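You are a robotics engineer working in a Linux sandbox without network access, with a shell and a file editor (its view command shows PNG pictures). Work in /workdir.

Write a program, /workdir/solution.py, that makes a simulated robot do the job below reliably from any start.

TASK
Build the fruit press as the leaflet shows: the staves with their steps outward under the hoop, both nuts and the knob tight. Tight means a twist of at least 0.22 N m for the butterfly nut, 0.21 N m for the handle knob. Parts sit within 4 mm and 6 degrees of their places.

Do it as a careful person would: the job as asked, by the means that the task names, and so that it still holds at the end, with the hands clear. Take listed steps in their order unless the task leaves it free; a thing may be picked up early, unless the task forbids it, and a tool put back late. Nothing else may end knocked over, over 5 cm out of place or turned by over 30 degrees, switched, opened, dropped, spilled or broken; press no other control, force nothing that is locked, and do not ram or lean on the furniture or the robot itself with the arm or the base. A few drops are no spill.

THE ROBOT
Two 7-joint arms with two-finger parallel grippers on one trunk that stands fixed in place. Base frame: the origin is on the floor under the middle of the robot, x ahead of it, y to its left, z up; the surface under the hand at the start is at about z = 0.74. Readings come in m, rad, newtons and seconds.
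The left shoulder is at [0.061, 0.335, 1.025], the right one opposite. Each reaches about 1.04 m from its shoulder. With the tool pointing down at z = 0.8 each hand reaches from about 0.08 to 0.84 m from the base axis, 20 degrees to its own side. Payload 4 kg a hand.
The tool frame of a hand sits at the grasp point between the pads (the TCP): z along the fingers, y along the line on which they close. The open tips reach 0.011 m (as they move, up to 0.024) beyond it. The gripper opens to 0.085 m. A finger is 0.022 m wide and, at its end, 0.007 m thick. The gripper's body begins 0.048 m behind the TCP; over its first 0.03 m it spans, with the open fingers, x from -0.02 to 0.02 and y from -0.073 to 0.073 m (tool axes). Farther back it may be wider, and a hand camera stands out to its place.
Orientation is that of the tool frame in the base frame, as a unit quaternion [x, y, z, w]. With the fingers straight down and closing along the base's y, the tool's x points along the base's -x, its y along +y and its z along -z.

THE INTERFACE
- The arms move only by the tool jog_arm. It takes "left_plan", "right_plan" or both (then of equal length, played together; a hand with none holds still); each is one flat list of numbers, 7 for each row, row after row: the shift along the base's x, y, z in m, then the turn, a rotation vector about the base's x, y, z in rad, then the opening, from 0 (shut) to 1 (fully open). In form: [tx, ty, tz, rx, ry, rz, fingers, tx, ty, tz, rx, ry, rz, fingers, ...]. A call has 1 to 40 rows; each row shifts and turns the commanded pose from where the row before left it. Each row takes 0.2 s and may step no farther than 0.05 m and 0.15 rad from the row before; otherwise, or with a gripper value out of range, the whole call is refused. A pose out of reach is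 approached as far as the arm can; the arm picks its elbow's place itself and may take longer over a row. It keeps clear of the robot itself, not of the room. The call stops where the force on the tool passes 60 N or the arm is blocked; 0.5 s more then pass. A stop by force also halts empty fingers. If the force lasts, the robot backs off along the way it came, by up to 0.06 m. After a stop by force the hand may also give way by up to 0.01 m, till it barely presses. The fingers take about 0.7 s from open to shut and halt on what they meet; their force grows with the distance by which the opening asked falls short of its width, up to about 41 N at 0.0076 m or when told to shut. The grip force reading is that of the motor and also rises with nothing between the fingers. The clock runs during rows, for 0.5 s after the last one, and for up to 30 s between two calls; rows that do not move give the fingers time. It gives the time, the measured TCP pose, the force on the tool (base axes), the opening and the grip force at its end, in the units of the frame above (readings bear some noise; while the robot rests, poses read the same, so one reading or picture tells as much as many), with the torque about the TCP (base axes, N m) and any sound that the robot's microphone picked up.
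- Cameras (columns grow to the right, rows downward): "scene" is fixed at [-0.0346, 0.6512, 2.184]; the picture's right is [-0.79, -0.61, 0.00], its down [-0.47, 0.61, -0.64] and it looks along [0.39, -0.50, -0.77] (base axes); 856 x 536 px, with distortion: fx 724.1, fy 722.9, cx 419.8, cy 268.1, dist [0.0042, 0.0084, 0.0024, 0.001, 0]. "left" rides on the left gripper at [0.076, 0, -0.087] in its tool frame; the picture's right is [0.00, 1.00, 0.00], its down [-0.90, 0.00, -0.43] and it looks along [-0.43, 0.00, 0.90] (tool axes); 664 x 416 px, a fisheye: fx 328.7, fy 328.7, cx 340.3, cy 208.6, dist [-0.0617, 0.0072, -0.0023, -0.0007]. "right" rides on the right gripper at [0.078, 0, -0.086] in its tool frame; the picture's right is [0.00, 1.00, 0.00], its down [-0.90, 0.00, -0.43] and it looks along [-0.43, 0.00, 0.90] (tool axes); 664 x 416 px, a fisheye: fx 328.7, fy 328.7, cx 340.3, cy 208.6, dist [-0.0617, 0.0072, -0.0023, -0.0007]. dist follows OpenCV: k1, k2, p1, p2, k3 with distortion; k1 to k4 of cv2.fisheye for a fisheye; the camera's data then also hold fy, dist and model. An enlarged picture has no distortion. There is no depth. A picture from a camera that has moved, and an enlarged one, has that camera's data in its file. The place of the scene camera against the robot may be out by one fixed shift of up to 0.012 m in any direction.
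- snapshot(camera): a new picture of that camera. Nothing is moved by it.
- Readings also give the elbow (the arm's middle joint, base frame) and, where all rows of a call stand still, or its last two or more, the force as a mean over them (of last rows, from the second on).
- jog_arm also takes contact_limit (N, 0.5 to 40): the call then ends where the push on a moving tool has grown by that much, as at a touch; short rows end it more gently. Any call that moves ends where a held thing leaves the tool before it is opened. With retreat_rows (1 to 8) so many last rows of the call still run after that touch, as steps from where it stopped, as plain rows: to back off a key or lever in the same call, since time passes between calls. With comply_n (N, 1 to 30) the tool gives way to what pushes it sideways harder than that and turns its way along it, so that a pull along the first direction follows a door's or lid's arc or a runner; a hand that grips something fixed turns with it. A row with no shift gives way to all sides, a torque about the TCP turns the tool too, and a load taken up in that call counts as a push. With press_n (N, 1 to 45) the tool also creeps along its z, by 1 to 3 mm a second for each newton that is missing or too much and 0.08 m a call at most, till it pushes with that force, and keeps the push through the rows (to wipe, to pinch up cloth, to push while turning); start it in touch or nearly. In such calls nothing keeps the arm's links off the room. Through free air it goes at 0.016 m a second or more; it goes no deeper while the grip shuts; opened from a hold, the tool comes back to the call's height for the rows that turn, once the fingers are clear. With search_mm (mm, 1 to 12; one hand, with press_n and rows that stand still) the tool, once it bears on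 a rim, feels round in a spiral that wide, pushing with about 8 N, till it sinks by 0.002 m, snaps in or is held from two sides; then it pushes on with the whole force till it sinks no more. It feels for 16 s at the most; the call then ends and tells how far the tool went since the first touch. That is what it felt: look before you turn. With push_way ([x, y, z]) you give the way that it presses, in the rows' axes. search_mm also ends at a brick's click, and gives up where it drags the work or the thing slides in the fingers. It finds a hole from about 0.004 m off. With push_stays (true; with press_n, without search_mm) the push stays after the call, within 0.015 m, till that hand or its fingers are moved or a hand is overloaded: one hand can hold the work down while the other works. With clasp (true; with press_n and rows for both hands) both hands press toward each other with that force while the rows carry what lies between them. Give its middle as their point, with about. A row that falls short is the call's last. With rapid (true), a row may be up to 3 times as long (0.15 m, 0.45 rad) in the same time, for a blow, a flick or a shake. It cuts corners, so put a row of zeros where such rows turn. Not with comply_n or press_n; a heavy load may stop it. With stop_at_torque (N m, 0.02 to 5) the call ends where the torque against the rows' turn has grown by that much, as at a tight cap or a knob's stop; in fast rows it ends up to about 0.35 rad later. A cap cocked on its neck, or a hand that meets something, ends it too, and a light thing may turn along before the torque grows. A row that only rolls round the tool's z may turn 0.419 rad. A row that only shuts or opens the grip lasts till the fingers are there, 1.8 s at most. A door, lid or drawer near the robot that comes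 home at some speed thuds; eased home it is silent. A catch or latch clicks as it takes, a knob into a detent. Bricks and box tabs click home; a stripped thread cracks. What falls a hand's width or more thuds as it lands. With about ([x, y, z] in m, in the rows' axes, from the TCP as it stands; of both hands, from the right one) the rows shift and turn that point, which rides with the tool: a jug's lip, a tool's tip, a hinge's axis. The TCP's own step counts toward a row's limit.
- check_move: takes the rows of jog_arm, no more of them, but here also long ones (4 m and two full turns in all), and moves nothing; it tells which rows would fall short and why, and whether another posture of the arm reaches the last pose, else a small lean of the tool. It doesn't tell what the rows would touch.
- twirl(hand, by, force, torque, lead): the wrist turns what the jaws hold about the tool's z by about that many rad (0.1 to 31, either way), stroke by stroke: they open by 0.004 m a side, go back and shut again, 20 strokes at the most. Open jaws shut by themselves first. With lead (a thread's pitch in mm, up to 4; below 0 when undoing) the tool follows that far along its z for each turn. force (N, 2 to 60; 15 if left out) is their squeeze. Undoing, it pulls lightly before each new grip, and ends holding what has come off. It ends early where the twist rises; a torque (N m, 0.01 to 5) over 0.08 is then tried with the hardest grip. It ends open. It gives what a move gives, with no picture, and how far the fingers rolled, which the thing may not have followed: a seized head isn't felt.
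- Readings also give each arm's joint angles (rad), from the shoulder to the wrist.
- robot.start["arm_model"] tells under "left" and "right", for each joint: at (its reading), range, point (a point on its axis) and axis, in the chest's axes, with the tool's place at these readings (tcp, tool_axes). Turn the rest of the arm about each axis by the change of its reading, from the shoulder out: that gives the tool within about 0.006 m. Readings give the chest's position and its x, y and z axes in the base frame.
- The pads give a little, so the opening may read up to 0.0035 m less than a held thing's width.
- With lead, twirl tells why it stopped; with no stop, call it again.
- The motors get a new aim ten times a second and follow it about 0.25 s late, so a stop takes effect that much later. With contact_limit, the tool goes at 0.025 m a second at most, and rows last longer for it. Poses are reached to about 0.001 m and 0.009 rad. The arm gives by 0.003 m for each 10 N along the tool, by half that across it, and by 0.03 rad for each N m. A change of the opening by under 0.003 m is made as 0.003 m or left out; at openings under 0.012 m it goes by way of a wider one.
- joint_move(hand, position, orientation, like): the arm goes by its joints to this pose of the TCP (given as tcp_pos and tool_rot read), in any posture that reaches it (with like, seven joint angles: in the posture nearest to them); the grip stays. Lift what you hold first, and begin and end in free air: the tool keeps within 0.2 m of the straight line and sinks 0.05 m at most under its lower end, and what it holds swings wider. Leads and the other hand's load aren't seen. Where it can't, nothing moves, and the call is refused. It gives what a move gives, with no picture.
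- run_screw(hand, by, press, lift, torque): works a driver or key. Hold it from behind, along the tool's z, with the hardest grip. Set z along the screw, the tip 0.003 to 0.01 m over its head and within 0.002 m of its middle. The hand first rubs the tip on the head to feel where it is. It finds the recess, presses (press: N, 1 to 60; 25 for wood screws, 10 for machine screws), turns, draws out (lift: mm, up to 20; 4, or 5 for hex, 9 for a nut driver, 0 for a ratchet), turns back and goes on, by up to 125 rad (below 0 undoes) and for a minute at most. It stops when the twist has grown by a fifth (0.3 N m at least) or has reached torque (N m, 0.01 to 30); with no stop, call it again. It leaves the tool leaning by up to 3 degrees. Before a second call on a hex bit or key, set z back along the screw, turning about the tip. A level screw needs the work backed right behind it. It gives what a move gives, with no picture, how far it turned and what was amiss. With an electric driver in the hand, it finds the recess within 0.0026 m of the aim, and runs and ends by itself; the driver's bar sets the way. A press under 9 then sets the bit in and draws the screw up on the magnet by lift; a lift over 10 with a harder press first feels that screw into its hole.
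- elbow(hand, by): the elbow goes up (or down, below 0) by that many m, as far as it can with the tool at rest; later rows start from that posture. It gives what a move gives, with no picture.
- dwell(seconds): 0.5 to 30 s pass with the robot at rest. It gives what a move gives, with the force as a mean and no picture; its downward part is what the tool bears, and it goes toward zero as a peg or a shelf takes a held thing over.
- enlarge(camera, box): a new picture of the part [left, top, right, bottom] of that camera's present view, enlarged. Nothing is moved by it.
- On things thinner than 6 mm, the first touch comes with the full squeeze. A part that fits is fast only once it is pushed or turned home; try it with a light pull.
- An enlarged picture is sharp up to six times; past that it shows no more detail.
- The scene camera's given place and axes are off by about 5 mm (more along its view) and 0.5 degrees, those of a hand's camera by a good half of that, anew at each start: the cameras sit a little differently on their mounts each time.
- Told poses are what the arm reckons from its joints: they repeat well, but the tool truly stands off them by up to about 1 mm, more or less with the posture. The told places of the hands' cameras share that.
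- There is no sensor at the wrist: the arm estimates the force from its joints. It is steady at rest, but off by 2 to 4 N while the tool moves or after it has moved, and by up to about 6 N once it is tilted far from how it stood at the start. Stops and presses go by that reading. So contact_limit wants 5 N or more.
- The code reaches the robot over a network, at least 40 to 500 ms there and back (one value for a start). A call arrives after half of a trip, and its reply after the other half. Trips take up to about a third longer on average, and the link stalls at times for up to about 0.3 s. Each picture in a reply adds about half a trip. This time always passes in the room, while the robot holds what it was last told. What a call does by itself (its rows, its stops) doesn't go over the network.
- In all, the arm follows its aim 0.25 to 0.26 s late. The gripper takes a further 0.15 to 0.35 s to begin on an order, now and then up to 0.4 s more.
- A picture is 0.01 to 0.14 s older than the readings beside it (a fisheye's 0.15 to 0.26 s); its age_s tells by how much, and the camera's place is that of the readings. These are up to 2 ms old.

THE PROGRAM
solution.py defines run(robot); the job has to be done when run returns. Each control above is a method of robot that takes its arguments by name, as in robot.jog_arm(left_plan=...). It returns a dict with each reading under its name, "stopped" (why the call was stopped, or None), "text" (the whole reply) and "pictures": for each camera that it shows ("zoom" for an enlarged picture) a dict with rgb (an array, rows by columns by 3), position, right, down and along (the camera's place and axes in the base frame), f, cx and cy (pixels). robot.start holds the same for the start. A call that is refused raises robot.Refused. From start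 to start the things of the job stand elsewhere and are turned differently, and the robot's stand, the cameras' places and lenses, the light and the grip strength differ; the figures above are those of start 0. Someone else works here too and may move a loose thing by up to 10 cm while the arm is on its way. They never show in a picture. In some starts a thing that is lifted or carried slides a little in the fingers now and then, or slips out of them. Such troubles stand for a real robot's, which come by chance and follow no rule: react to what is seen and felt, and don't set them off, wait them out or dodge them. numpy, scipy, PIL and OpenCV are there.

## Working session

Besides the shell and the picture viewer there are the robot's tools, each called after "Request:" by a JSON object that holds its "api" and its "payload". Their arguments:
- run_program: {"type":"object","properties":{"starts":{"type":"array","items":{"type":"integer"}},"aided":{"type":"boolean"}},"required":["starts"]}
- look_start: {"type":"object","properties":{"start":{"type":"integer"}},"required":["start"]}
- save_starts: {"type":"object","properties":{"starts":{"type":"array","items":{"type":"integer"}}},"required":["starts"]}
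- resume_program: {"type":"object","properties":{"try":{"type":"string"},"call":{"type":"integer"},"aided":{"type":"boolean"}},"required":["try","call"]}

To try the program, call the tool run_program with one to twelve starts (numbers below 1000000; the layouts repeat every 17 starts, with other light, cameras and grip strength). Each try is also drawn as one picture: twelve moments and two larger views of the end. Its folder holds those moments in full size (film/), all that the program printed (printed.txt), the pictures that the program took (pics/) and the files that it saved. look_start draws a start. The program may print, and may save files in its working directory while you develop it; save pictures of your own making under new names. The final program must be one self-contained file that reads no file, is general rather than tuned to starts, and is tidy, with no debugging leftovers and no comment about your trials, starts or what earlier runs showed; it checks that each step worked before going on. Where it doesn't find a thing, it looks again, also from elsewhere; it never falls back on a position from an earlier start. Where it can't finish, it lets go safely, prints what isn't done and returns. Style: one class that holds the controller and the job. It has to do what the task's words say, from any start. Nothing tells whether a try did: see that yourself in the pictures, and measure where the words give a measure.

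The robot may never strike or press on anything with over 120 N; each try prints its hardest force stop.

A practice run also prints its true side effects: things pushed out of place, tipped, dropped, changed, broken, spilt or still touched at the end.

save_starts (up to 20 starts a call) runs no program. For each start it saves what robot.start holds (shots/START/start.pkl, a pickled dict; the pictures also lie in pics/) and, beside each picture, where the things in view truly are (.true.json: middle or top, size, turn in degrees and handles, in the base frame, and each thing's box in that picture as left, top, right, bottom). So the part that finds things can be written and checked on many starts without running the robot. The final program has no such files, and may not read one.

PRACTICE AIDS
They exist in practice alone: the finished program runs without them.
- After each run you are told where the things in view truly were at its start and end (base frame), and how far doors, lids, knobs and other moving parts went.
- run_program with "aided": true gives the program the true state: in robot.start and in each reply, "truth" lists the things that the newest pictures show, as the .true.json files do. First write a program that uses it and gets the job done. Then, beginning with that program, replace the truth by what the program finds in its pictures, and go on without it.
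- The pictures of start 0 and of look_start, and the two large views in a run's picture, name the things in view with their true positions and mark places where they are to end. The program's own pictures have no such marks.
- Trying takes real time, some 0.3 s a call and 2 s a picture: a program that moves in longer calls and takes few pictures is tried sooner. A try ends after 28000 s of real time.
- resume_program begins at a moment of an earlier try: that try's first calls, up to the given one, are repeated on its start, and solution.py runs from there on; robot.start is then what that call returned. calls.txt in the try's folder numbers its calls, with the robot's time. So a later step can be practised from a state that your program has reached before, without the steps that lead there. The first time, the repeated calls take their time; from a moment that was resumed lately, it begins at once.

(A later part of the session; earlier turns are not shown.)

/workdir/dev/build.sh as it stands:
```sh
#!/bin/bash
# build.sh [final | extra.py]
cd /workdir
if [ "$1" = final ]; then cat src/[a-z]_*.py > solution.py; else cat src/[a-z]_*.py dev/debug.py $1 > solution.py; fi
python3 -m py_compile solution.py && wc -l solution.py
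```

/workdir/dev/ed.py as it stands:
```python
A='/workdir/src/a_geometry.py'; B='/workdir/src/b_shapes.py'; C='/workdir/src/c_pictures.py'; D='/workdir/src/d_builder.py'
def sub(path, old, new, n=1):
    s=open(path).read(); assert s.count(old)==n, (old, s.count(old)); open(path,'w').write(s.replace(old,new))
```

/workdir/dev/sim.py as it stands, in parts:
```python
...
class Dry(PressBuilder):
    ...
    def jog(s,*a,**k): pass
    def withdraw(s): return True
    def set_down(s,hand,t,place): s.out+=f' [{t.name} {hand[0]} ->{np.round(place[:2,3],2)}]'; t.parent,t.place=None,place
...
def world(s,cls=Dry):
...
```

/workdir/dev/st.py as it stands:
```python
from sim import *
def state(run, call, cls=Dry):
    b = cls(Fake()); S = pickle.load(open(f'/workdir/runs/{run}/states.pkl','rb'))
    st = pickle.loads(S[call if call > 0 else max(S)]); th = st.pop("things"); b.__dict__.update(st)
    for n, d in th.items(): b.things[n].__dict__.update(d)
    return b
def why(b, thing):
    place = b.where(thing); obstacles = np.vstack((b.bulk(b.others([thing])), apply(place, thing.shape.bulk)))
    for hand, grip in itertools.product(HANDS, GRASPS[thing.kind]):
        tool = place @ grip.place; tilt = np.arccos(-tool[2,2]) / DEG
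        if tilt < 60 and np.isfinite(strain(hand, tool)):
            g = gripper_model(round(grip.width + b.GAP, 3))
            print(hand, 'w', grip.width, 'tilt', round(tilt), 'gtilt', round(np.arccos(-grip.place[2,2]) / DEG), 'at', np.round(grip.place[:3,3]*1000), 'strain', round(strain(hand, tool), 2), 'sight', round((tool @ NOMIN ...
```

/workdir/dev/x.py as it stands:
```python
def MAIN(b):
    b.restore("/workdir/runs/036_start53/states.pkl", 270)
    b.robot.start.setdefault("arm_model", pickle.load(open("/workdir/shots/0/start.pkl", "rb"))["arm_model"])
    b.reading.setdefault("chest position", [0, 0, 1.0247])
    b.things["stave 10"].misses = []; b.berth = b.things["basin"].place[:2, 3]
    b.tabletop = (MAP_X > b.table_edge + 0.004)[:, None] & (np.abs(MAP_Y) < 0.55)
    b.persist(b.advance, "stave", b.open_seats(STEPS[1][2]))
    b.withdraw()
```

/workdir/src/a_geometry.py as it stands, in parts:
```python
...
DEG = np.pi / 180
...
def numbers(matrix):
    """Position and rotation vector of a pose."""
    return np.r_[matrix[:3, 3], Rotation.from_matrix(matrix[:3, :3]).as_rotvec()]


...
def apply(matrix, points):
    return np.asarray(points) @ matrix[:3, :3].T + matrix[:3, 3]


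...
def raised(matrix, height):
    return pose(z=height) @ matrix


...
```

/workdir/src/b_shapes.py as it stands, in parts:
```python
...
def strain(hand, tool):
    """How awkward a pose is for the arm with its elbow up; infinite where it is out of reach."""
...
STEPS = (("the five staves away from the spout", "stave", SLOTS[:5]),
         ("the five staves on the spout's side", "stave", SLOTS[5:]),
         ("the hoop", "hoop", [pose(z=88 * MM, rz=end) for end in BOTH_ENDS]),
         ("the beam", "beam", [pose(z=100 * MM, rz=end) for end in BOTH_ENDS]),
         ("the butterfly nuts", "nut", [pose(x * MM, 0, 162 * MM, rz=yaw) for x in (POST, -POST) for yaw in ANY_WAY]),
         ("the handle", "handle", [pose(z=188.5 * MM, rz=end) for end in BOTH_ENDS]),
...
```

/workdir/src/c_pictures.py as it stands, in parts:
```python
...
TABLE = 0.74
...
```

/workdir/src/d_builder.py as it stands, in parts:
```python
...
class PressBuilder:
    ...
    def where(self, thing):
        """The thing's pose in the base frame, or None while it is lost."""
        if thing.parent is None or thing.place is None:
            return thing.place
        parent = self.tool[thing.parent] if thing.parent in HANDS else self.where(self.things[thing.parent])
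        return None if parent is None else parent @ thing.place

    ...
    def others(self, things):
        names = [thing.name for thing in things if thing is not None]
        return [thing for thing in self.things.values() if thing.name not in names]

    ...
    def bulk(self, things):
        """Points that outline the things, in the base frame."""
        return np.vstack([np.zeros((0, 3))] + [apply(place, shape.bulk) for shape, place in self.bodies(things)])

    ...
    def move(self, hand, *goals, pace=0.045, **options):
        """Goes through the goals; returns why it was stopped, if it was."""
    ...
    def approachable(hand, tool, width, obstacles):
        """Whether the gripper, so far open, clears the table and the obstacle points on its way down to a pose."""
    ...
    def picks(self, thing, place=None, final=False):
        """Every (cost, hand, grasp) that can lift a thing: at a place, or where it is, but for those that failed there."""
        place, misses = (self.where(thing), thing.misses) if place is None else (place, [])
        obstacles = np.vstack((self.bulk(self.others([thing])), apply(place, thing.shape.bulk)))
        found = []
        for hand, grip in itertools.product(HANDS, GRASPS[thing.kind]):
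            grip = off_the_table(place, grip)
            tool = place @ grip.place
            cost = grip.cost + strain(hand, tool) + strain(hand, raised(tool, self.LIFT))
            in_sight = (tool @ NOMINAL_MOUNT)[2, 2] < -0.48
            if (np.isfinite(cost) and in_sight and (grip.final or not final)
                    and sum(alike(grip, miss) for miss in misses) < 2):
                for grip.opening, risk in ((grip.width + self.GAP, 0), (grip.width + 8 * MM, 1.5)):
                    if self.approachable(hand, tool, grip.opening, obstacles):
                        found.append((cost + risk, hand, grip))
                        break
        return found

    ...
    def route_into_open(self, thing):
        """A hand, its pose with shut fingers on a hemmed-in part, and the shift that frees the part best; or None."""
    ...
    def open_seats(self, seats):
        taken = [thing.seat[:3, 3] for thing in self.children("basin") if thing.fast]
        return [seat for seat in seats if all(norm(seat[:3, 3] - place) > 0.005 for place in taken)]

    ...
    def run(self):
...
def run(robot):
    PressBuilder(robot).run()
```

```bash
cd /workdir/dev; cat > t1.py <<'E'
from sim import *
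class D2(Dry):
    def park(s,*a): pass
    def slide_clear(s,thing):
        print('slide', thing.name, thing.parent, s.out)
        for t in s.things.values():
            if t.kind=='stave' and not t.fast:
                ps=s.picks(t); print(t.name, np.round(numbers(s.where(t)),3), len(ps), [(round(c,1),h[0],round(g.width*1000), g.final, round(np.arccos(-g.place[2,2])/DEG)) for c,h,g in ps][:12])
        print({n:np.round(numbers(s.where(t)),3)[[0,1,5]].tolist() for n,t in s.things.items() if t.parent is None})
        import builtins; builtins.B_=s
        raise SystemExit
b=world(0,D2); b.run()
E
python3 t1.py; diff <(cat /tmp/src_new/d_builder.py) ../src/d_builder.py | head -150
```

```text
slide nut 2 None  sR25 sL18 sL25 sR25 sR12 sR25 sR12 sR6 sR [stave 10 l ->[0.54 0.22]] sR6 hR bR nR
{'leaflet': [0.86, 0.0, 0.0], 'basin': [0.684, -0.163, 0.262], 'rack 1': [0.643, 0.126, 1.606], 'rack 2': [0.732, 0.064, 1.187], 'handle': [0.547, -0.416, 2.409], 'nut 2': [0.604, -0.573, -2.304], 'knob': [0.5, -0.52, 0.0]}
10a11
>     PARKED_JOINTS = np.array([-0.3, 0.19, 0.1, 1.53, -0.02, 1.42, -1.15])
15c16
<     ATTEMPTS = 8
---
>     ATTEMPTS = 12
25d25
<         self.posture = {}
27a28
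>         self.berth = np.zeros(2)
123,124c124
<                 here = there
<             roll = 0.0
---
>                 here, roll = there, roll + wrap(roll_of(hand, there) - roll)
163c163,164
<             if other != hand and SIDE[other] * self.tool[other][1, 3] < 0.4 or self.angles(other)[5] < 0:
---
>             flipped = self.angles(other)[[1, 5]].min() < 0
>             if flipped or (other != hand and SIDE[other] * self.tool[other][1, 3] < 0.4):
174,178c175,183
<         """Takes the hand aside; there an arm whose wrist has flipped over is led back to its first posture."""
<         self.go(hand, *ascent(hand, self.tool[hand], self.cruise_height(hand, self.tool[hand])), self.PARK[hand])
<         posture = self.posture.setdefault(hand, self.angles(hand))
<         if np.abs(self.angles(hand) - posture).max() > 1:
<             for angles in np.linspace(self.angles(hand), posture, 6)[1:]:
---
>         """Takes the hand aside; an arm that has got into an odd posture is led back by its joints."""
>         way_up = ascent(hand, self.tool[hand], self.cruise_height(hand, self.tool[hand]))
>         stopped = self.move(hand, *way_up, self.PARK[hand])
>         self.check_hold(hand)
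>         if stopped:
>             raise RuntimeError(f"the {hand} hand was stopped: {stopped}")
>         oddness = np.abs(self.angles(hand) - self.PARKED_JOINTS).max()
>         if oddness > 1:
>             for angles in np.linspace(self.angles(hand), self.PARKED_JOINTS, int(oddness / 0.15) + 2)[1:]:
180,182c185,188
<                 self.call("joint_move", hand=hand, position=tool[:3, 3].tolist(), like=angles.tolist(),
<                           orientation=Rotation.from_matrix(tool[:3, :3]).as_quat().tolist())
<             self.go(hand, self.PARK[hand])
---
>                 with contextlib.suppress(RuntimeError):
>                     self.call("joint_move", hand=hand, position=tool[:3, 3].tolist(), like=angles.tolist(),
>                               orientation=Rotation.from_matrix(tool[:3, :3]).as_quat().tolist())
>         self.go(hand, self.PARK[hand])
228,229c234,235
<         if stands(thing.place):
<             frame = thing.place = pose(*thing.place[:2, 3], TABLE, rz=heading(thing.place[:3, 0]))
---
>         if upright := stands(thing.place):
>             frame = thing.place = settled(thing.place)
234a241,242
>         if not upright:
>             thing.place = raised(thing.place, max(0.0, TABLE - self.bulk([thing])[:, 2].min()))
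494c502
<         for attitudes in (UPRIGHT, LYING):
---
>         for attitudes in (UPRIGHT, LEANING, LYING) if thing.kind in THREADED else (UPRIGHT, LYING):
499c507
<                     if leads_on(option.place):
---
>                     if leads_on(settled(option.place)):
501,502c509,531
<         thing.misses = []
<         raise RuntimeError(f"no way was found to move the {thing.name}")
---
>         return None
> 
>     def route_into_open(self, thing):
>         """A hand, its pose with shut fingers on a hemmed-in part, and the shift that frees the part best; or None."""
>         place, outline, obstacles = self.where(thing), self.bulk([thing]), self.bulk(self.others([thing]))
>         crowd = KDTree(obstacles)
>         room = min(crowd.query(outline)[0].min() - 1.5 * MM, 0.004)
>         middle = apply(place, thing.shape.middle)
>         top = outline[norm((outline - middle)[:, :2], axis=1) < 0.012, 2].max(initial=middle[2])
>         tools = [pose(*middle[:2], top + tip_reach(0.0), rz=yaw) @ DOWN for yaw in ANY_WAY[::2]]
>         options = []
>         for length, way in itertools.product((0.025, 0.05, 0.09, 0.14), heading(place[:3, 2]) + ANY_WAY[::2]):
>             shift = pose(length * np.cos(way), length * np.sin(way))
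>             track = np.vstack([outline + share * shift[:3, 3] for share in np.linspace(0, 1, 12)])
>             if crowd.query(track)[0].min() > room and track[:, 0].min() > self.table_edge + 0.01:
>                 ease = sum(np.exp(-cost) for cost, _, _ in self.picks(thing, shift @ place)) / (length + 0.05)
>                 options += [Record(cost=strain(hand, tool) + strain(hand, shift @ tool) - np.log(ease), hand=hand,
>                                    tool=tool, shift=shift) for hand in HANDS for tool in tools if ease > 0]
>         for option in sorted(options, key=lambda option: option.cost):
>             if np.isfinite(option.cost) and all(self.approachable(option.hand, tool, 0.0, obstacles)
>                                                 for tool in (option.tool, option.shift @ option.tool)):
>                 return option
>         return None
595c624
<         thing.place = pose(*(thing.place - place)[:2, 3]) @ place
---
>         thing.place = settled(pose(*(thing.place - place)[:2, 3]) @ place)
598a628,641
>     def slide_clear(self, thing):
>         """Presses the shut fingers on a part that can't be grasped where it lies, and slides it into the open."""
>         option = self.route_into_open(thing)
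>         thing.misses = []
>         if option is None:
>             raise RuntimeError(f"no way was found to move the {thing.name}")
>         hand = option.hand
>         self.travel(hand, raised(option.tool, 0.012), 0.0)
>         self.lower(hand, 0.018, 5)
>         self.move(hand, option.shift @ self.tool[hand], pace=0.004)
>         self.go(hand, drawn_in(hand, raised(self.tool[hand], 0.04)), pace=0.02)
>         thing.haunts, thing.parent, thing.place = [self.where(thing)], None, option.shift @ self.where(thing)
>         self.lose(thing, "had to be slid clear")
> 
601,602c644,648
<         self.pick_up(option.hand, thing, option.grip)
<         self.set_down(option.hand, thing, option.place)
---
>         if option is None:
>             self.slide_clear(thing)
>         else:
>             self.pick_up(option.hand, thing, option.grip)
>             self.set_down(option.hand, thing, option.place)
763c809,810
<         if self.things["basin"].place is None:
---
>         basin = self.things["basin"]
>         if basin.place is None:
765,766c812,813
<         goal = self.basin_goal()
<         if goal is not None:
---
>         goal = self.basin_goal() if norm(basin.place[:2, 3] - self.berth) > 0.02 else None
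>         if goal is not None and self.picks(basin):
768c815,817
<         return goal is None
---
>             return False
>         self.berth = basin.place[:2, 3]
>         return True
814c863,866
<                 self.set_down(hand, thing, self.route_aside(thing, [(0, hand, thing.grasp)]).place)
---
>                 option = self.route_aside(thing, [(0, hand, thing.grasp)])
>                 if option is None:
>                     raise RuntimeError(f"there is no room for the {thing.name}")
>                 self.set_down(hand, thing, option.place)
```

```bash
cd /workdir/dev; cat > t1.py <<'E'
from st import *
class D2(Dry):
    def park(s,*a): pass
    def slide_clear(s,thing):
        print('slide', thing.name, thing.parent, s.out)
        ps=s.picks(thing); print(len(ps), [(round(c,1),h[0],round(g.width*1000), g.final, round(np.arccos(-g.place[2,2])/DEG)) for c,h,g in ps])
        seats=s.open_seats(STEPS[4][2]); print(len(seats))
        for c,h,g in ps:
            if g.final:
                print([ (round(strain(h, raised(s.things['basin'].place@x@g.place,0.024)),1), s.approachable(h,s.things['basin'].place@x@g.place,g.width+0.012,s.bulk(s.others([thing])))) for x in seats])
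        print(s.where(s.things['nut 1']))
        raise SystemExit
b=world(0,D2); b.run()
E
python3 t1.py
```

```text
slide nut 2 None  sR25 sL18 sL25 sR25 sR12 sR25 sR12 sR6 sR [stave 10 l ->[0.54 0.22]] sR6 hR bR nR
26 [(np.float64(0.1), 'r', 38, True, 0), (np.float64(0.4), 'r', 38, False, 6), (np.float64(0.4), 'r', 38, False, 6), (np.float64(0.7), 'r', 38, False, 12), (np.float64(0.7), 'r', 38, False, 12), (np.float64(1.1), 'r', 38, False, 18), (np.float64(1.1), 'r', 38, False, 18), (np.float64(3.0), 'r', 38, False, 18), (np.float64(0.9), 'r', 17, False, 0), (np.float64(1.2), 'r', 17, False, 6), (np.float64(1.2), 'r', 17, False, 6), (np.float64(1.4), 'r', 17, False, 12), (np.float64(1.6), 'r', 17, False, 12), (np.float64(1.7), 'r', 17, False, 18), (np.float64(2.2), 'r', 17, False, 18), (np.float64(2.1), 'r', 17, False, 25), (np.float64(2.8), 'r', 17, False, 25), (np.float64(0.8), 'r', 17, False, 0), (np.float64(1.0), 'r', 17, False, 6), (np.float64(1.1), 'r', 17, False, 6), (np.float64(1.3), 'r', 17, False, 12), (np.float64(1.4), 'r', 17, False, 12), (np.float64(1.6), 'r', 17, False, 18), (np.float64(1.8), 'r', 17, False, 18), (np.float64(2.0), 'r', 17, False, 25), (np.float64(2.2), 'r', 17, False, 25)]
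24
[(inf, False), (inf, False), (inf, False), (inf, True), (inf, True), (inf, True), (inf, True), (inf, True), (inf, True), (inf, True), (inf, False), (inf, False), (inf, False), (inf, False), (inf, False), (inf, True), (inf, True), (inf, True), (inf, True), (inf, True), (inf, True), (inf, True), (inf, False), (inf, False)]
[[ 0.26  0.97  0.    0.59]
 [-0.97  0.26  0.   -0.19]
 [ 0.    0.    1.    0.9 ]
 [ 0.    0.    0.    1.  ]]
```

```bash
cd /workdir/dev; python3 - <<'E'
from ed import *
sub(D, "obstacles = np.vstack((self.bulk(self.others([thing])), apply(place, thing.shape.bulk)))", "obstacles = np.vstack((self.bulk(self.others([thing])), apply(place, thing.shape.points)))")
E
sed -i 's/    def withdraw(s): return True/    def withdraw(s): return True\n    def park(s,*a): pass\n    def slide_clear(s,t): s.out+=f" SLIDE {t.name}"; raise RuntimeError("slide")/' sim.py
nproc; (python3 sim.py 0 1 2 3 4 5 & python3 sim.py 6 7 8 9 10 11 & python3 sim.py 12 13 14 15 16; wait) 2>&1 | grep -v "press is built"
```

```text
2
0 edge 0.39  [hoop r ->[0.48 0.1 ]] <drag [-0.18  0.08] L0.609 R0.510> sR25 sR25 sR18 sR12 sL sL sL sL sL [stave 10 l ->[0.63 0.31]] sL hR bR6 nR nR hR kR 9.9
12 edge 0.34  <drag [-0.1  -0.04] L0.576 R0.573> sL sL sL sL sL sL sL sL sL sL hR bR6 nL nL hR kR 11.1
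6 edge 0.42  <drag [-0.09  0.  ] L0.615 R0.585> sL sL sL sL sL sL sL sL sL sL hL bR6 nR nR hR kR 11.7
13 edge 0.43  [handle r ->[ 0.52 -0.2 ]] [nut 1 r ->[0.49 0.1 ]] <drag [-0.11 -0.05] L0.607 R0.569> sL sL sL sL sL sL sL sL sL sL hL bR6 nR nR hR kR 12.1
7 edge 0.41  <drag [-0.04 -0.01] L0.610 R0.581> sL sL sL sL sL sL sL sL sL sL hR bR6 nL nR hR kR 11.8
1 edge 0.40  [handle r ->[ 0.52 -0.26]] <drag [-0.16  0.05] L0.612 R0.529> sL25 sL18 sL12 sL6 sL sL sL sL sL sL hL bR6 nR nR hR kR 13.8
14 edge 0.33  sL sL sL sL sL sL sL sR sR sL hL bR6 nR nR hR kR 8.8
2 edge 0.39  <drag [-0.06  0.06] L0.612 R0.567> sL12 sL sL sL sL sL sL sL sL sL hR bR6 nR nR hR kR 11.0
8 edge 0.34  <drag [-0.05  0.04] L0.610 R0.482> sL sL sL sL sL sL sL sL sR sR hR bR6 nR nR hR kR 13.9
15 edge 0.38  <drag [-0.07 -0.01] L0.604 R0.572> sL sL sL sL sL sL sL sL sL sL hL bR6 nR nR hR kR 10.7
9 edge 0.33  sL sL sL sL sL sL sL sL sL sL hR bR6 nR nL hR kR 7.7
3 edge 0.34  [nut 2 r ->[0.4  0.01]] <drag [-0.13  0.03] L0.612 R0.486> sL6 sL sL sL sL sL sL sL sR sL hR bR6 nL nR hR kR 11.8
16 edge 0.33  sL sL sL sL sL sL sL sL sL sL hR bR25 nR nR hR kR 9.7
10 edge 0.37  <drag [-0.07  0.03] L0.615 R0.614> sL sL sL sL sL sL sL sL sL sL hL bR12 nR nR hR kR 9.4
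4 edge 0.36  <drag [-0.12  0.  ] L0.510 R0.584> sL6 sL sL sL sL sL sL sL sL sL hR bR6 nR nL hR25 kR 9.7
5 edge 0.34  sL sL sL sL sL sL sL sL sL sL hR bR6 nR nL hR kR 4.4
11 edge 0.33  <drag [-0.14  0.04] L0.573 R0.491> sL sL sL sL sL sL sL sL sL sL hR bR6 nL nR hL kR 7.3
```

```bash
cd /workdir; cut -c1-220 runs/038_start53/log.txt | grep -v "^    v" | head -90
```

```text
#1 t591 jog_a l n2  [0.4197, 0.4793, 1.0799] F [-0.2, -1.0, -0.3] w 0.018 q -0.5 0.2 -0.2 1.5 0.0 1.4 -1.2 el 1.44 
#2 t597 jog_a l n26  [0.6583, 0.1087, 0.787] F [0.2, -1.3, 0.4] w 0.0 q 0.1 1.1 -0.6 1.0 0.5 1.2 -0.1 el 1.22 
#3 t600 jog_a l n8 {'contact_limit': 5} [0.6589, 0.1086, 0.7748] F [-0.4, 0.3, 1.9] w 0.0 q 0.1 1.1 -0.5 1.0 0.5 1.1 -0.1 el 1.21 STOP in row 7 (left hand): limit was asked; the commanded pose now lies on the row's li
#4 t604 jog_a l n16  [0.6765, 0.0617, 0.7749] F [-0.6, 0.7, 1.4] w 0.0 q 0.2 1.2 -0.5 0.8 0.5 1.2 -0.1 el 1.18 
#5 t605 jog_a l n5  [0.6769, 0.0615, 0.8156] F [0.6, -0.8, 0.5] w 0.0 q 0.2 1.1 -0.5 0.8 0.5 1.3 -0.1 el 1.2 
    SETBACK the stave 10 had to be slid clear
#6 t606 jog_a l n1  [0.6768, 0.0617, 0.8153] F [0.7, -0.8, 0.5] w 0.0 q 0.2 1.1 -0.5 0.8 0.5 1.3 -0.1 el 1.2 
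#7 t608 jog_a r n1  [0.4504, -0.4998, 1.0805] F [-0.4, 2.0, 0.4] w 0.0852 q -0.5 0.3 -0.1 1.4 0.0 1.4 -1.2 el 1.43 
#8 t614 jog_a l n25  [0.4185, 0.4791, 1.0801] F [1.0, 0.3, -0.6] w 0.0 q -0.5 0.2 -0.1 1.5 0.0 1.4 -1.2 el 1.44 
#9 t615 jog_a l n2  [0.4208, 0.4796, 1.0802] F [0.3, -0.7, -0.6] w 0.0 q -0.5 0.2 -0.1 1.5 0.0 1.4 -1.2 el 1.44 
#10 t620 jog_a l n15  [0.6095, 0.0997, 1.03] F [0.3, -0.1, 0.3] w 0.0848 q 0.3 0.8 -0.3 0.8 0.2 1.6 -2.1 el 1.33 
#12 t624 jog_a l n11  [0.4201, 0.2496, 1.0597] F [1.6, -0.3, 0.4] w 0.0848 q -0.0 0.2 -0.3 1.6 0.0 1.3 -1.8 el 1.44 
#14 t627 jog_a l n11  [0.6006, 0.4195, 1.05] F [0.8, -0.4, 0.8] w 0.0848 q -0.3 0.6 -0.2 1.0 0.1 1.5 -1.5 el 1.37 
#16 t630 jog_a r n3  [0.4198, -0.4799, 1.0804] F [-0.8, 2.0, -1.1] w 0.0852 q -0.5 0.2 -0.1 1.5 0.0 1.4 -1.2 el 1.44 
#17 t631 jog_a r n2  [0.4202, -0.4801, 1.0791] F [0.3, 2.5, -0.5] w 0.0852 q -0.5 0.2 -0.1 1.5 0.0 1.4 -1.2 el 1.44 
#18 t635 jog_a r n14  [0.6101, -0.14, 1.0303] F [-0.3, 1.2, 2.2] w 0.0852 q 0.2 0.7 -0.2 0.9 0.1 1.6 -2.0 el 1.35 
#20 t638 jog_a r n11  [0.42, -0.2998, 1.0605] F [0.1, 2.3, 0.4] w 0.0852 q -0.1 0.1 -0.2 1.7 0.0 1.3 -1.7 el 1.44 
#22 t642 jog_a r n11  [0.5999, -0.48, 1.0496] F [0.6, 1.8, 0.8] w 0.0852 q -0.3 0.6 -0.1 1.0 0.1 1.5 -1.3 el 1.37 
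SEARCH stave 10 views 1 6
#24 t654 jog_a l n32  [0.6439, 0.0549, 0.9561] F [-0.3, 0.6, 0.7] w 0.0848 q 0.2 1.0 -0.8 0.7 0.7 1.6 1.2 el 1.25 
#27 t660 jog_a l n17  [0.6989, 0.087, 0.9563] F [1.5, -1.1, -0.2] w 0.0848 q 0.3 1.1 -0.6 0.3 0.5 1.8 -0.1 el 1.21 
#30 t665 jog_a l n17  [0.6797, 0.1476, 0.9562] F [1.4, -0.7, 0.0] w 0.0848 q 0.2 1.0 -0.4 0.7 0.3 1.6 -1.6 el 1.27 
    ANYHOW stave 10 [0.662 0.101 0.746] [0.79 0.76 0.74 0.66 0.53] [ 0.671  0.15   0.746  1.57  -0.137 -0.116]
  took 31
SURVEY edge 0.376 {'leaflet': [0.872, -0.074, -0.059], 'basin': [0.555, -0.047, 2.897], 'beam': [0.719, -0.4, 1.372], 'rack 1': [0.632, 0.176, 1.441], 'rack 2': [0.729, 0.17, 1.631], 'hoop': [0.496, 0.151, 1.513], 'handl
#33 t672 jog_a l n2  [0.6798, 0.1476, 0.9561] F [1.5, -0.7, -0.1] w 0.0848 q 0.2 1.0 -0.4 0.7 0.3 1.6 -1.6 el 1.27 
#34 t679 jog_a l n23  [0.6629, 0.0999, 0.7872] F [-0.7, 0.6, 1.7] w 0.0 q 0.1 1.1 -0.7 1.0 0.7 1.2 -0.2 el 1.2 
#35 t681 jog_a l n8 {'contact_limit': 5} [0.6626, 0.0998, 0.7749] F [1.2, 0.7, 2.1] w 0.0 q 0.1 1.2 -0.7 1.0 0.7 1.2 -0.2 el 1.19 STOP in row 7 (left hand): limit was asked; the commanded pose now lies on the row's li
#36 t685 jog_a l n16  [0.6804, 0.0532, 0.7748] F [0.2, -0.2, 0.3] w 0.0 q 0.2 1.2 -0.7 0.7 0.6 1.3 -0.2 el 1.16 
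#37 t687 jog_a l n5  [0.6811, 0.053, 0.815] F [0.5, 0.3, 0.3] w 0.0 q 0.2 1.2 -0.7 0.7 0.6 1.4 -0.1 el 1.18 
    SETBACK the stave 10 had to be slid clear
#38 t688 jog_a l n1  [0.681, 0.0531, 0.8147] F [0.7, 0.1, 0.5] w 0.0 q 0.2 1.2 -0.7 0.7 0.6 1.4 -0.1 el 1.18 
#39 t689 jog_a r n1  [0.5998, -0.4799, 1.0497] F [-0.3, 2.3, 0.8] w 0.0852 q -0.3 0.6 -0.1 1.0 0.1 1.5 -1.3 el 1.37 
#40 t695 jog_a l n25  [0.4202, 0.4798, 1.0807] F [1.1, -0.2, 0.9] w 0.0 q -0.7 0.2 -0.4 1.5 0.1 1.4 -1.2 el 1.44 
#41 t697 jog_a l n2  [0.4202, 0.4798, 1.0806] F [0.9, -0.2, 0.8] w 0.0 q -0.7 0.2 -0.4 1.5 0.1 1.4 -1.2 el 1.44 
#42 t701 jog_a l n15  [0.4797, 0.0496, 1.079] F [1.9, 0.5, -0.3] w 0.0852 q 0.3 0.5 -0.6 1.1 0.3 1.6 -2.4 el 1.39 
#44 t705 jog_a l n11  [0.6011, 0.2699, 1.0508] F [0.1, 0.5, 0.2] w 0.0852 q -0.1 0.6 -0.5 1.0 0.3 1.5 -1.9 el 1.37 
#46 t709 jog_a l n11  [0.4497, 0.4697, 1.0803] F [1.9, -0.5, -1.3] w 0.0852 q -0.7 0.3 -0.5 1.4 0.1 1.4 -1.4 el 1.43 
#48 t712 jog_a r n9  [0.4197, -0.4797, 1.0798] F [-1.0, 0.8, 1.7] w 0.0852 q -0.5 0.2 -0.1 1.5 0.0 1.4 -1.2 el 1.44 
#49 t714 jog_a r n2  [0.4201, -0.4802, 1.0795] F [-1.7, 1.4, 2.5] w 0.0852 q -0.5 0.2 -0.1 1.5 0.0 1.4 -1.2 el 1.44 
#50 t717 jog_a r n14  [0.4805, -0.1004, 1.0802] F [-2.3, 2.3, 0.7] w 0.0852 q 0.3 0.4 -0.3 1.2 0.1 1.5 -2.2 el 1.41 
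#52 t721 jog_a r n11  [0.5998, -0.3296, 1.0497] F [-0.2, 0.4, -0.3] w 0.0852 q -0.1 0.6 -0.3 1.1 0.1 1.5 -1.7 el 1.38 
#54 t725 jog_a r n11  [0.4503, -0.4999, 1.0807] F [-0.6, 1.2, 0.4] w 0.0852 q -0.6 0.3 -0.2 1.4 0.1 1.4 -1.2 el 1.43 
SEARCH stave 10 views 13 18
#56 t736 jog_a l n32  [0.6469, 0.0482, 0.9556] F [0.6, 0.1, 1.3] w 0.0852 q 0.2 1.1 -1.0 0.6 0.9 1.7 1.2 el 1.23 
#59 t742 jog_a l n17  [0.6977, 0.0809, 0.956] F [1.5, -0.5, 1.0] w 0.0852 q 0.3 1.2 -0.8 0.3 0.8 1.8 -0.1 el 1.2 
#62 t748 jog_a l n17  [0.6832, 0.1411, 0.9566] F [1.0, -0.8, 0.2] w 0.0852 q 0.1 1.0 -0.8 0.6 0.6 1.6 -1.7 el 1.25 
    ANYHOW stave 10 [0.665 0.095 0.747] [0.76 0.76 0.63 0.53 0.48] [ 0.674  0.144  0.746  1.566 -0.139 -0.11 ]
  took 31
SURVEY edge 0.376 {'leaflet': [0.872, -0.074, -0.059], 'basin': [0.555, -0.048, 2.889], 'beam': [0.718, -0.4, 1.371], 'rack 1': [0.632, 0.175, 1.442], 'rack 2': [0.729, 0.17, 1.634], 'hoop': [0.497, 0.151, 1.513], 'handl
#65 t753 jog_a l n2  [0.6831, 0.1411, 0.9564] F [1.0, -0.8, 0.3] w 0.0852 q 0.1 1.0 -0.8 0.6 0.6 1.6 -1.7 el 1.25 
#66 t760 jog_a l n27  [0.6611, 0.0597, 0.9565] F [1.5, -0.5, 0.3] w 0.046 q 0.2 1.1 -1.1 0.6 0.9 1.7 1.0 el 1.22 
#68 t762 jog_a l n6  [0.6599, 0.0596, 0.8667] F [1.1, 0.4, 1.1] w 0.046 q 0.1 1.2 -1.1 0.8 1.0 1.5 0.9 el 1.19 
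#70 t765 jog_a l n6  [0.6613, 0.0604, 0.8017] F [1.3, -0.3, 0.6] w 0.046 q 0.1 1.3 -1.1 0.9 1.0 1.4 0.9 el 1.16 
#72 t768 jog_a l n3 {'contact_limit': 12} [0.66, 0.0604, 0.7677] F [1.8, -0.2, 1.1] w 0.046 q 0.1 1.3 -1.1 0.9 1.0 1.3 0.8 el 1.14 
#73 t770 jog_a l n1  [0.6602, 0.0604, 0.768] F [1.7, -0.1, 1.1] w 0.028 q 0.1 1.3 -1.1 0.9 1.0 1.3 0.8 el 1.14 
#74 t772 jog_a l n2  [0.66, 0.0605, 0.7858] F [1.7, 0.2, 0.4] w 0.028 q 0.1 1.3 -1.1 0.9 1.0 1.4 0.9 el 1.15 
#75 t778 jog_a l n28  [0.5899, 0.3104, 0.7967] F [0.1, 0.3, 0.0] w 0.028 q -0.4 1.0 -0.8 1.5 0.8 1.0 -0.6 el 1.26 
#77 t781 jog_a l n2 {'contact_limit': 12} [0.5906, 0.3094, 0.7805] F [1.2, -0.6, -0.4] w 0.028 q -0.4 1.0 -0.8 1.5 0.8 1.0 -0.6 el 1.26 
#78 t783 jog_a l n9 {'contact_limit': 6} [0.5906, 0.3095, 0.7682] F [1.7, -0.1, 0.2] w 0.028 q -0.4 1.0 -0.8 1.5 0.8 1.0 -0.6 el 1.25 STOP in row 6 (left hand): limit was asked; the commanded pose now lies on the row's l
#79 t784 jog_a l n1  [0.5906, 0.3095, 0.7682] F [1.7, -0.3, 0.1] w 0.04 q -0.4 1.0 -0.8 1.5 0.8 1.0 -0.6 el 1.25 
#80 t786 jog_a l n5  [0.5902, 0.309, 0.8086] F [1.3, 0.7, -0.7] w 0.04 q -0.4 1.0 -0.8 1.5 0.8 1.1 -0.6 el 1.27 
#82 t790 jog_a l n7  [0.5902, 0.309, 0.9561] F [1.1, -0.5, -0.3] w 0.04 q -0.4 0.8 -0.9 1.3 0.6 1.4 -0.5 el 1.33 
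#83 t793 jog_a l n10  [0.5252, 0.3119, 0.9558] F [1.7, 1.2, -0.4] w 0.046 q -0.2 1.1 -0.9 0.9 0.5 2.0 -0.4 el 1.24 
#85 t796 jog_a l n7  [0.5557, 0.3095, 0.8678] F [1.0, -1.1, 2.1] w 0.046 q -0.2 1.2 -0.8 0.8 0.5 1.9 -0.3 el 1.18 
#87 t799 jog_a l n6  [0.5551, 0.3096, 0.8024] F [1.5, -0.2, 0.3] w 0.046 q -0.2 1.3 -0.8 0.8 0.6 1.8 -0.4 el 1.15 
#89 t802 jog_a l n3 {'contact_limit': 12} [0.5552, 0.3097, 0.7673] F [1.6, 1.5, 0.5] w 0.046 q -0.2 1.3 -0.8 0.8 0.6 1.8 -0.3 el 1.13 
#90 t804 jog_a l n1  [0.5553, 0.3095, 0.7678] F [2.0, 0.1, 0.1] w 0.028 q -0.2 1.3 -0.8 0.8 0.6 1.8 -0.3 el 1.13 
#91 t806 jog_a l n2  [0.5549, 0.3095, 0.7857] F [1.1, -0.4, 0.2] w 0.028 q -0.2 1.3 -0.8 0.8 0.6 1.8 -0.3 el 1.14 
#92 t815 jog_a l n40  [0.5373, 0.3288, 0.8193] F [0.6, 1.7, 0.0] w 0.028 q -0.8 1.6 -1.6 1.0 0.7 1.8 1.8 el 1.0 
#94 t817 jog_a l n2 {'contact_limit': 12} [0.5362, 0.3288, 0.8025] F [1.5, 1.4, 0.5] w 0.028 q -0.8 1.6 -1.5 1.0 0.7 1.7 1.8 el 1.0 
#95 t819 jog_a l n9 {'contact_limit': 6} [0.537, 0.3289, 0.7911] F [-0.4, 1.0, 0.4] w 0.028 q -0.8 1.7 -1.5 1.0 0.7 1.7 1.8 el 0.99 STOP in row 6 (left hand): limit was asked; the commanded pose now lies on the row's li
#96 t821 jog_a l n1  [0.537, 0.3289, 0.7911] F [-0.3, 1.1, 0.1] w 0.04 q -0.8 1.7 -1.5 1.0 0.7 1.7 1.8 el 0.99 
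#97 t823 jog_a l n5  [0.5369, 0.3289, 0.8309] F [0.9, 2.2, -0.4] w 0.04 q -0.8 1.6 -1.5 1.0 0.7 1.8 1.8 el 1.02 
    FIT stave 10 left 0.43
#99 t826 jog_a l n6  [0.5372, 0.3289, 0.9559] F [-0.8, 2.1, -0.5] w 0.04 q -0.7 1.4 -1.6 1.0 0.5 1.9 1.6 el 1.09 
#100 t831 jog_a l n19  [0.5247, 0.3076, 0.9559] F [1.2, -0.9, -1.2] w 0.024 q -0.6 0.7 -1.1 1.6 0.6 1.3 -0.1 el 1.35 
#102 t834 jog_a l n6  [0.5248, 0.3078, 0.8803] F [0.8, -0.3, -0.5] w 0.024 q -0.6 0.8 -1.0 1.7 0.8 1.1 -0.2 el 1.32 
#104 t837 jog_a l n3 {'contact_limit': 12} [0.5246, 0.309, 0.8456] F [0.6, 0.0, 1.3] w 0.024 q -0.5 0.8 -1.0 1.7 0.8 1.0 -0.2 el 1.31 
#105 t838 jog_a l n1  [0.5247, 0.3091, 0.8459] F [0.8, 0.1, 1.3] w 0.0064 q -0.5 0.8 -1.0 1.7 0.8 1.0 -0.2 el 1.31 
#106 t840 jog_a l n2  [0.5246, 0.3081, 0.8638] F [0.6, -1.1, -0.2] w 0.0064 q -0.5 0.8 -1.0 1.7 0.8 1.1 -0.2 el 1.32 
#107 t845 jog_a l n22  [0.5106, -0.0187, 1.0376] F [2.2, -0.4, -0.5] w 0.0064 q 0.4 0.7 -0.7 0.9 0.4 1.6 -1.9 el 1.34 
#109 t849 jog_a l n10  [0.5098, -0.018, 0.8859] F [0.3, -1.5, -0.4] w 0.0064 q 0.4 0.8 -0.6 1.3 0.5 1.2 -2.0 el 1.31 
    align [-0.2  0.1 10.  -2.8  1.  -0.9]
#111 t851 jog_a l n2  [0.5111, -0.0181, 0.8764] F [0.9, -0.2, -0.2] w 0.0064 q 0.4 0.9 -0.6 1.3 0.5 1.2 -2.0 el 1.3 
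#112 t852 jog_a l n2  [0.5103, -0.0178, 0.8755] F [1.6, -0.4, -0.1] w 0.0064 q 0.4 0.8 -0.6 1.3 0.5 1.2 -2.0 el 1.3 
#113 t855 jog_a l n10 {'contact_limit': 14} [0.5106, -0.0187, 0.8545] F [0.0, 0.8, 10.5] w 0.0064 q 0.4 0.9 -0.6 1.3 0.5 1.1 -2.0 el 1.3 
    gap stave 10 0.3
#114 t857 jog_a l n1  [0.5105, -0.0186, 0.8545] F [1.3, 0.7, 0.9] w 0.018 q 0.4 0.9 -0.6 1.3 0.5 1.1 -2.0 el 1.3 
#115 t859 jog_a l n5  [0.5098, -0.018, 0.8889] F [2.0, -1.2, -1.3] w 0.018 q 0.4 0.8 -0.6 1.3 0.5 1.2 -2.0 el 1.31 
```

```bash
cd /workdir/dev; python3 - <<'E'
from ed import *
sub(D, """        option = self.route_into_open(thing)
        thing.misses = []
""", """        thing.misses = []
        option = self.route_into_open(thing) if self.bulk([thing])[:, 2].max() < TABLE + 0.05 else None
""")
sub(D, "self.move(hand, option.shift @ self.tool[hand], pace=0.004)", "self.move(hand, option.shift @ self.tool[hand], pace=0.004, press_n=8)")
E
./build.sh dev/x.py
```

```text
1722 solution.py
```

Request:
{"api": "resume_program", "payload": {"try": "036_start53", "call": 270}}

```text
start 53: the program ran to its end; ended at 788 s after 90 calls; force stops 0; side effects: none; picture: runs/039_start53/film.png
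truly, at the start (base frame, m): press basin middle [0.61, -0.085, 0.829], turned 161.0 degrees; stave middle [0.642, 0.247, 0.796], turned 83.0 degrees; stave middle [0.638, 0.211, 0.796], turned 83.0 degrees; stave middle [0.634, 0.175, 0.796], turned 83.0 degrees; stave middle [0.629, 0.14, 0.796], turned 83.0 degrees; stave middle [0.625, 0.104, 0.796], turned 83.0 degrees; stave middle [0.726, 0.242, 0.796], turned 93.0 degrees; stave middle [0.728, 0.206, 0.796], turned 93.0 degrees; stave middle [0.73, 0.17, 0.796], turned 93.0 degrees; stave middle [0.732, 0.134, 0.796], turned 93.0 degrees; stave middle [0.734, 0.098, 0.796], turned 93.0 degrees; hoop middle [0.496, 0.15, 0.748], turned -93.0 degrees; press beam middle [0.717, -0.399, 0.796], turned -101.0 degrees; press handle middle [0.55, -0.433, 0.746], turned 140.0 degrees; butterfly nut middle [0.435, -0.468, 0.75], turned -147.0 degrees; butterfly nut middle [0.43, -0.113, 0.75], turned 34.0 degrees
truly, at the end (base frame, m): press basin middle [0.559, -0.032, 0.829], turned 165.0 degrees; stave middle [0.535, 0.005, 0.8], turned 21.0 degrees; stave middle [0.602, -0.077, 0.8], turned -123.0 degrees; stave middle [0.61, -0.043, 0.8], turned -87.0 degrees; stave middle [0.569, 0.007, 0.8], turned -15.0 degrees; stave middle [0.598, -0.012, 0.8], turned -51.0 degrees; stave middle [0.509, -0.017, 0.8], turned 57.0 degrees; stave middle [0.576, -0.098, 0.8], turned -159.0 degrees; stave middle [0.5, -0.05, 0.8], turned 93.0 degrees; stave middle [0.541, -0.1, 0.8], turned 165.0 degrees; stave middle [0.512, -0.082, 0.8], turned 129.0 degrees; hoop middle [0.496, 0.15, 0.748], turned -93.0 degrees; press beam middle [0.717, -0.399, 0.796], turned -101.0 degrees; press handle middle [0.55, -0.433,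 0.746], turned 140.0 degrees; butterfly nut middle [0.435, -0.468, 0.75], turned -147.0 degrees; butterfly nut middle [0.43, -0.113, 0.75], turned 34.0 degrees
Setback: the stave 10 had to be slid clear.
```

```bash
cd /workdir; cut -c1-220 runs/039_start53/log.txt | grep -v "^    v" | grep -E "^#[1-5] |ANYHOW|SETB|FIT|gap|STOP"; dev/build.sh
```

```text
#1 t591 jog_a l n2  [0.4197, 0.4793, 1.0799] F [0.0, -1.0, -0.2] w 0.018 q -0.5 0.2 -0.2 1.5 0.0 1.4 -1.2 el 1.44 
#2 t597 jog_a l n26  [0.6587, 0.1082, 0.7876] F [-0.7, -2.2, 2.0] w 0.0 q 0.1 1.1 -0.6 1.0 0.5 1.2 -0.1 el 1.22 
#3 t600 jog_a l n8 {'contact_limit': 5} [0.6592, 0.1081, 0.7749] F [1.1, -0.8, 0.3] w 0.0 q 0.1 1.1 -0.5 1.0 0.5 1.1 -0.1 el 1.21 STOP in row 7 (left hand): limit was asked; the commanded pose now lies on the row's li
#4 t604 jog_a l n16 {'press_n': 8} [0.6776, 0.0634, 0.7749] F [-1.8, 2.3, 9.2] w 0.0 q 0.2 1.2 -0.5 0.8 0.5 1.2 -0.1 el 1.18 
#5 t606 jog_a l n5  [0.677, 0.0614, 0.8098] F [1.2, -0.5, -0.2] w 0.0 q 0.2 1.1 -0.5 0.8 0.5 1.3 -0.1 el 1.2 
    SETBACK the stave 10 had to be slid clear
    ANYHOW stave 10 [0.676 0.063 0.746] [0.7  0.69 0.64 0.5  0.42] [ 0.685  0.113  0.746  1.556 -0.152 -0.101]
#46 t702 jog_a l n9 {'contact_limit': 6} [0.5671, 0.3093, 0.7674] F [1.7, -0.1, 1.4] w 0.028 q -0.2 0.9 -0.5 1.6 0.5 0.8 -0.5 el 1.3 STOP in row 6 (left hand): limit was asked; the commanded pose now lies on the row's li
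#63 t738 jog_a l n9 {'contact_limit': 6} [0.5365, 0.3281, 0.7911] F [0.5, 0.6, 2.4] w 0.028 q -0.7 1.5 -1.2 1.0 0.4 1.7 2.0 el 1.04 STOP in row 6 (left hand): limit was asked; the commanded pose now lies on the row's li
    FIT stave 10 left 0.43
    gap stave 10 0.7
1714 solution.py
```

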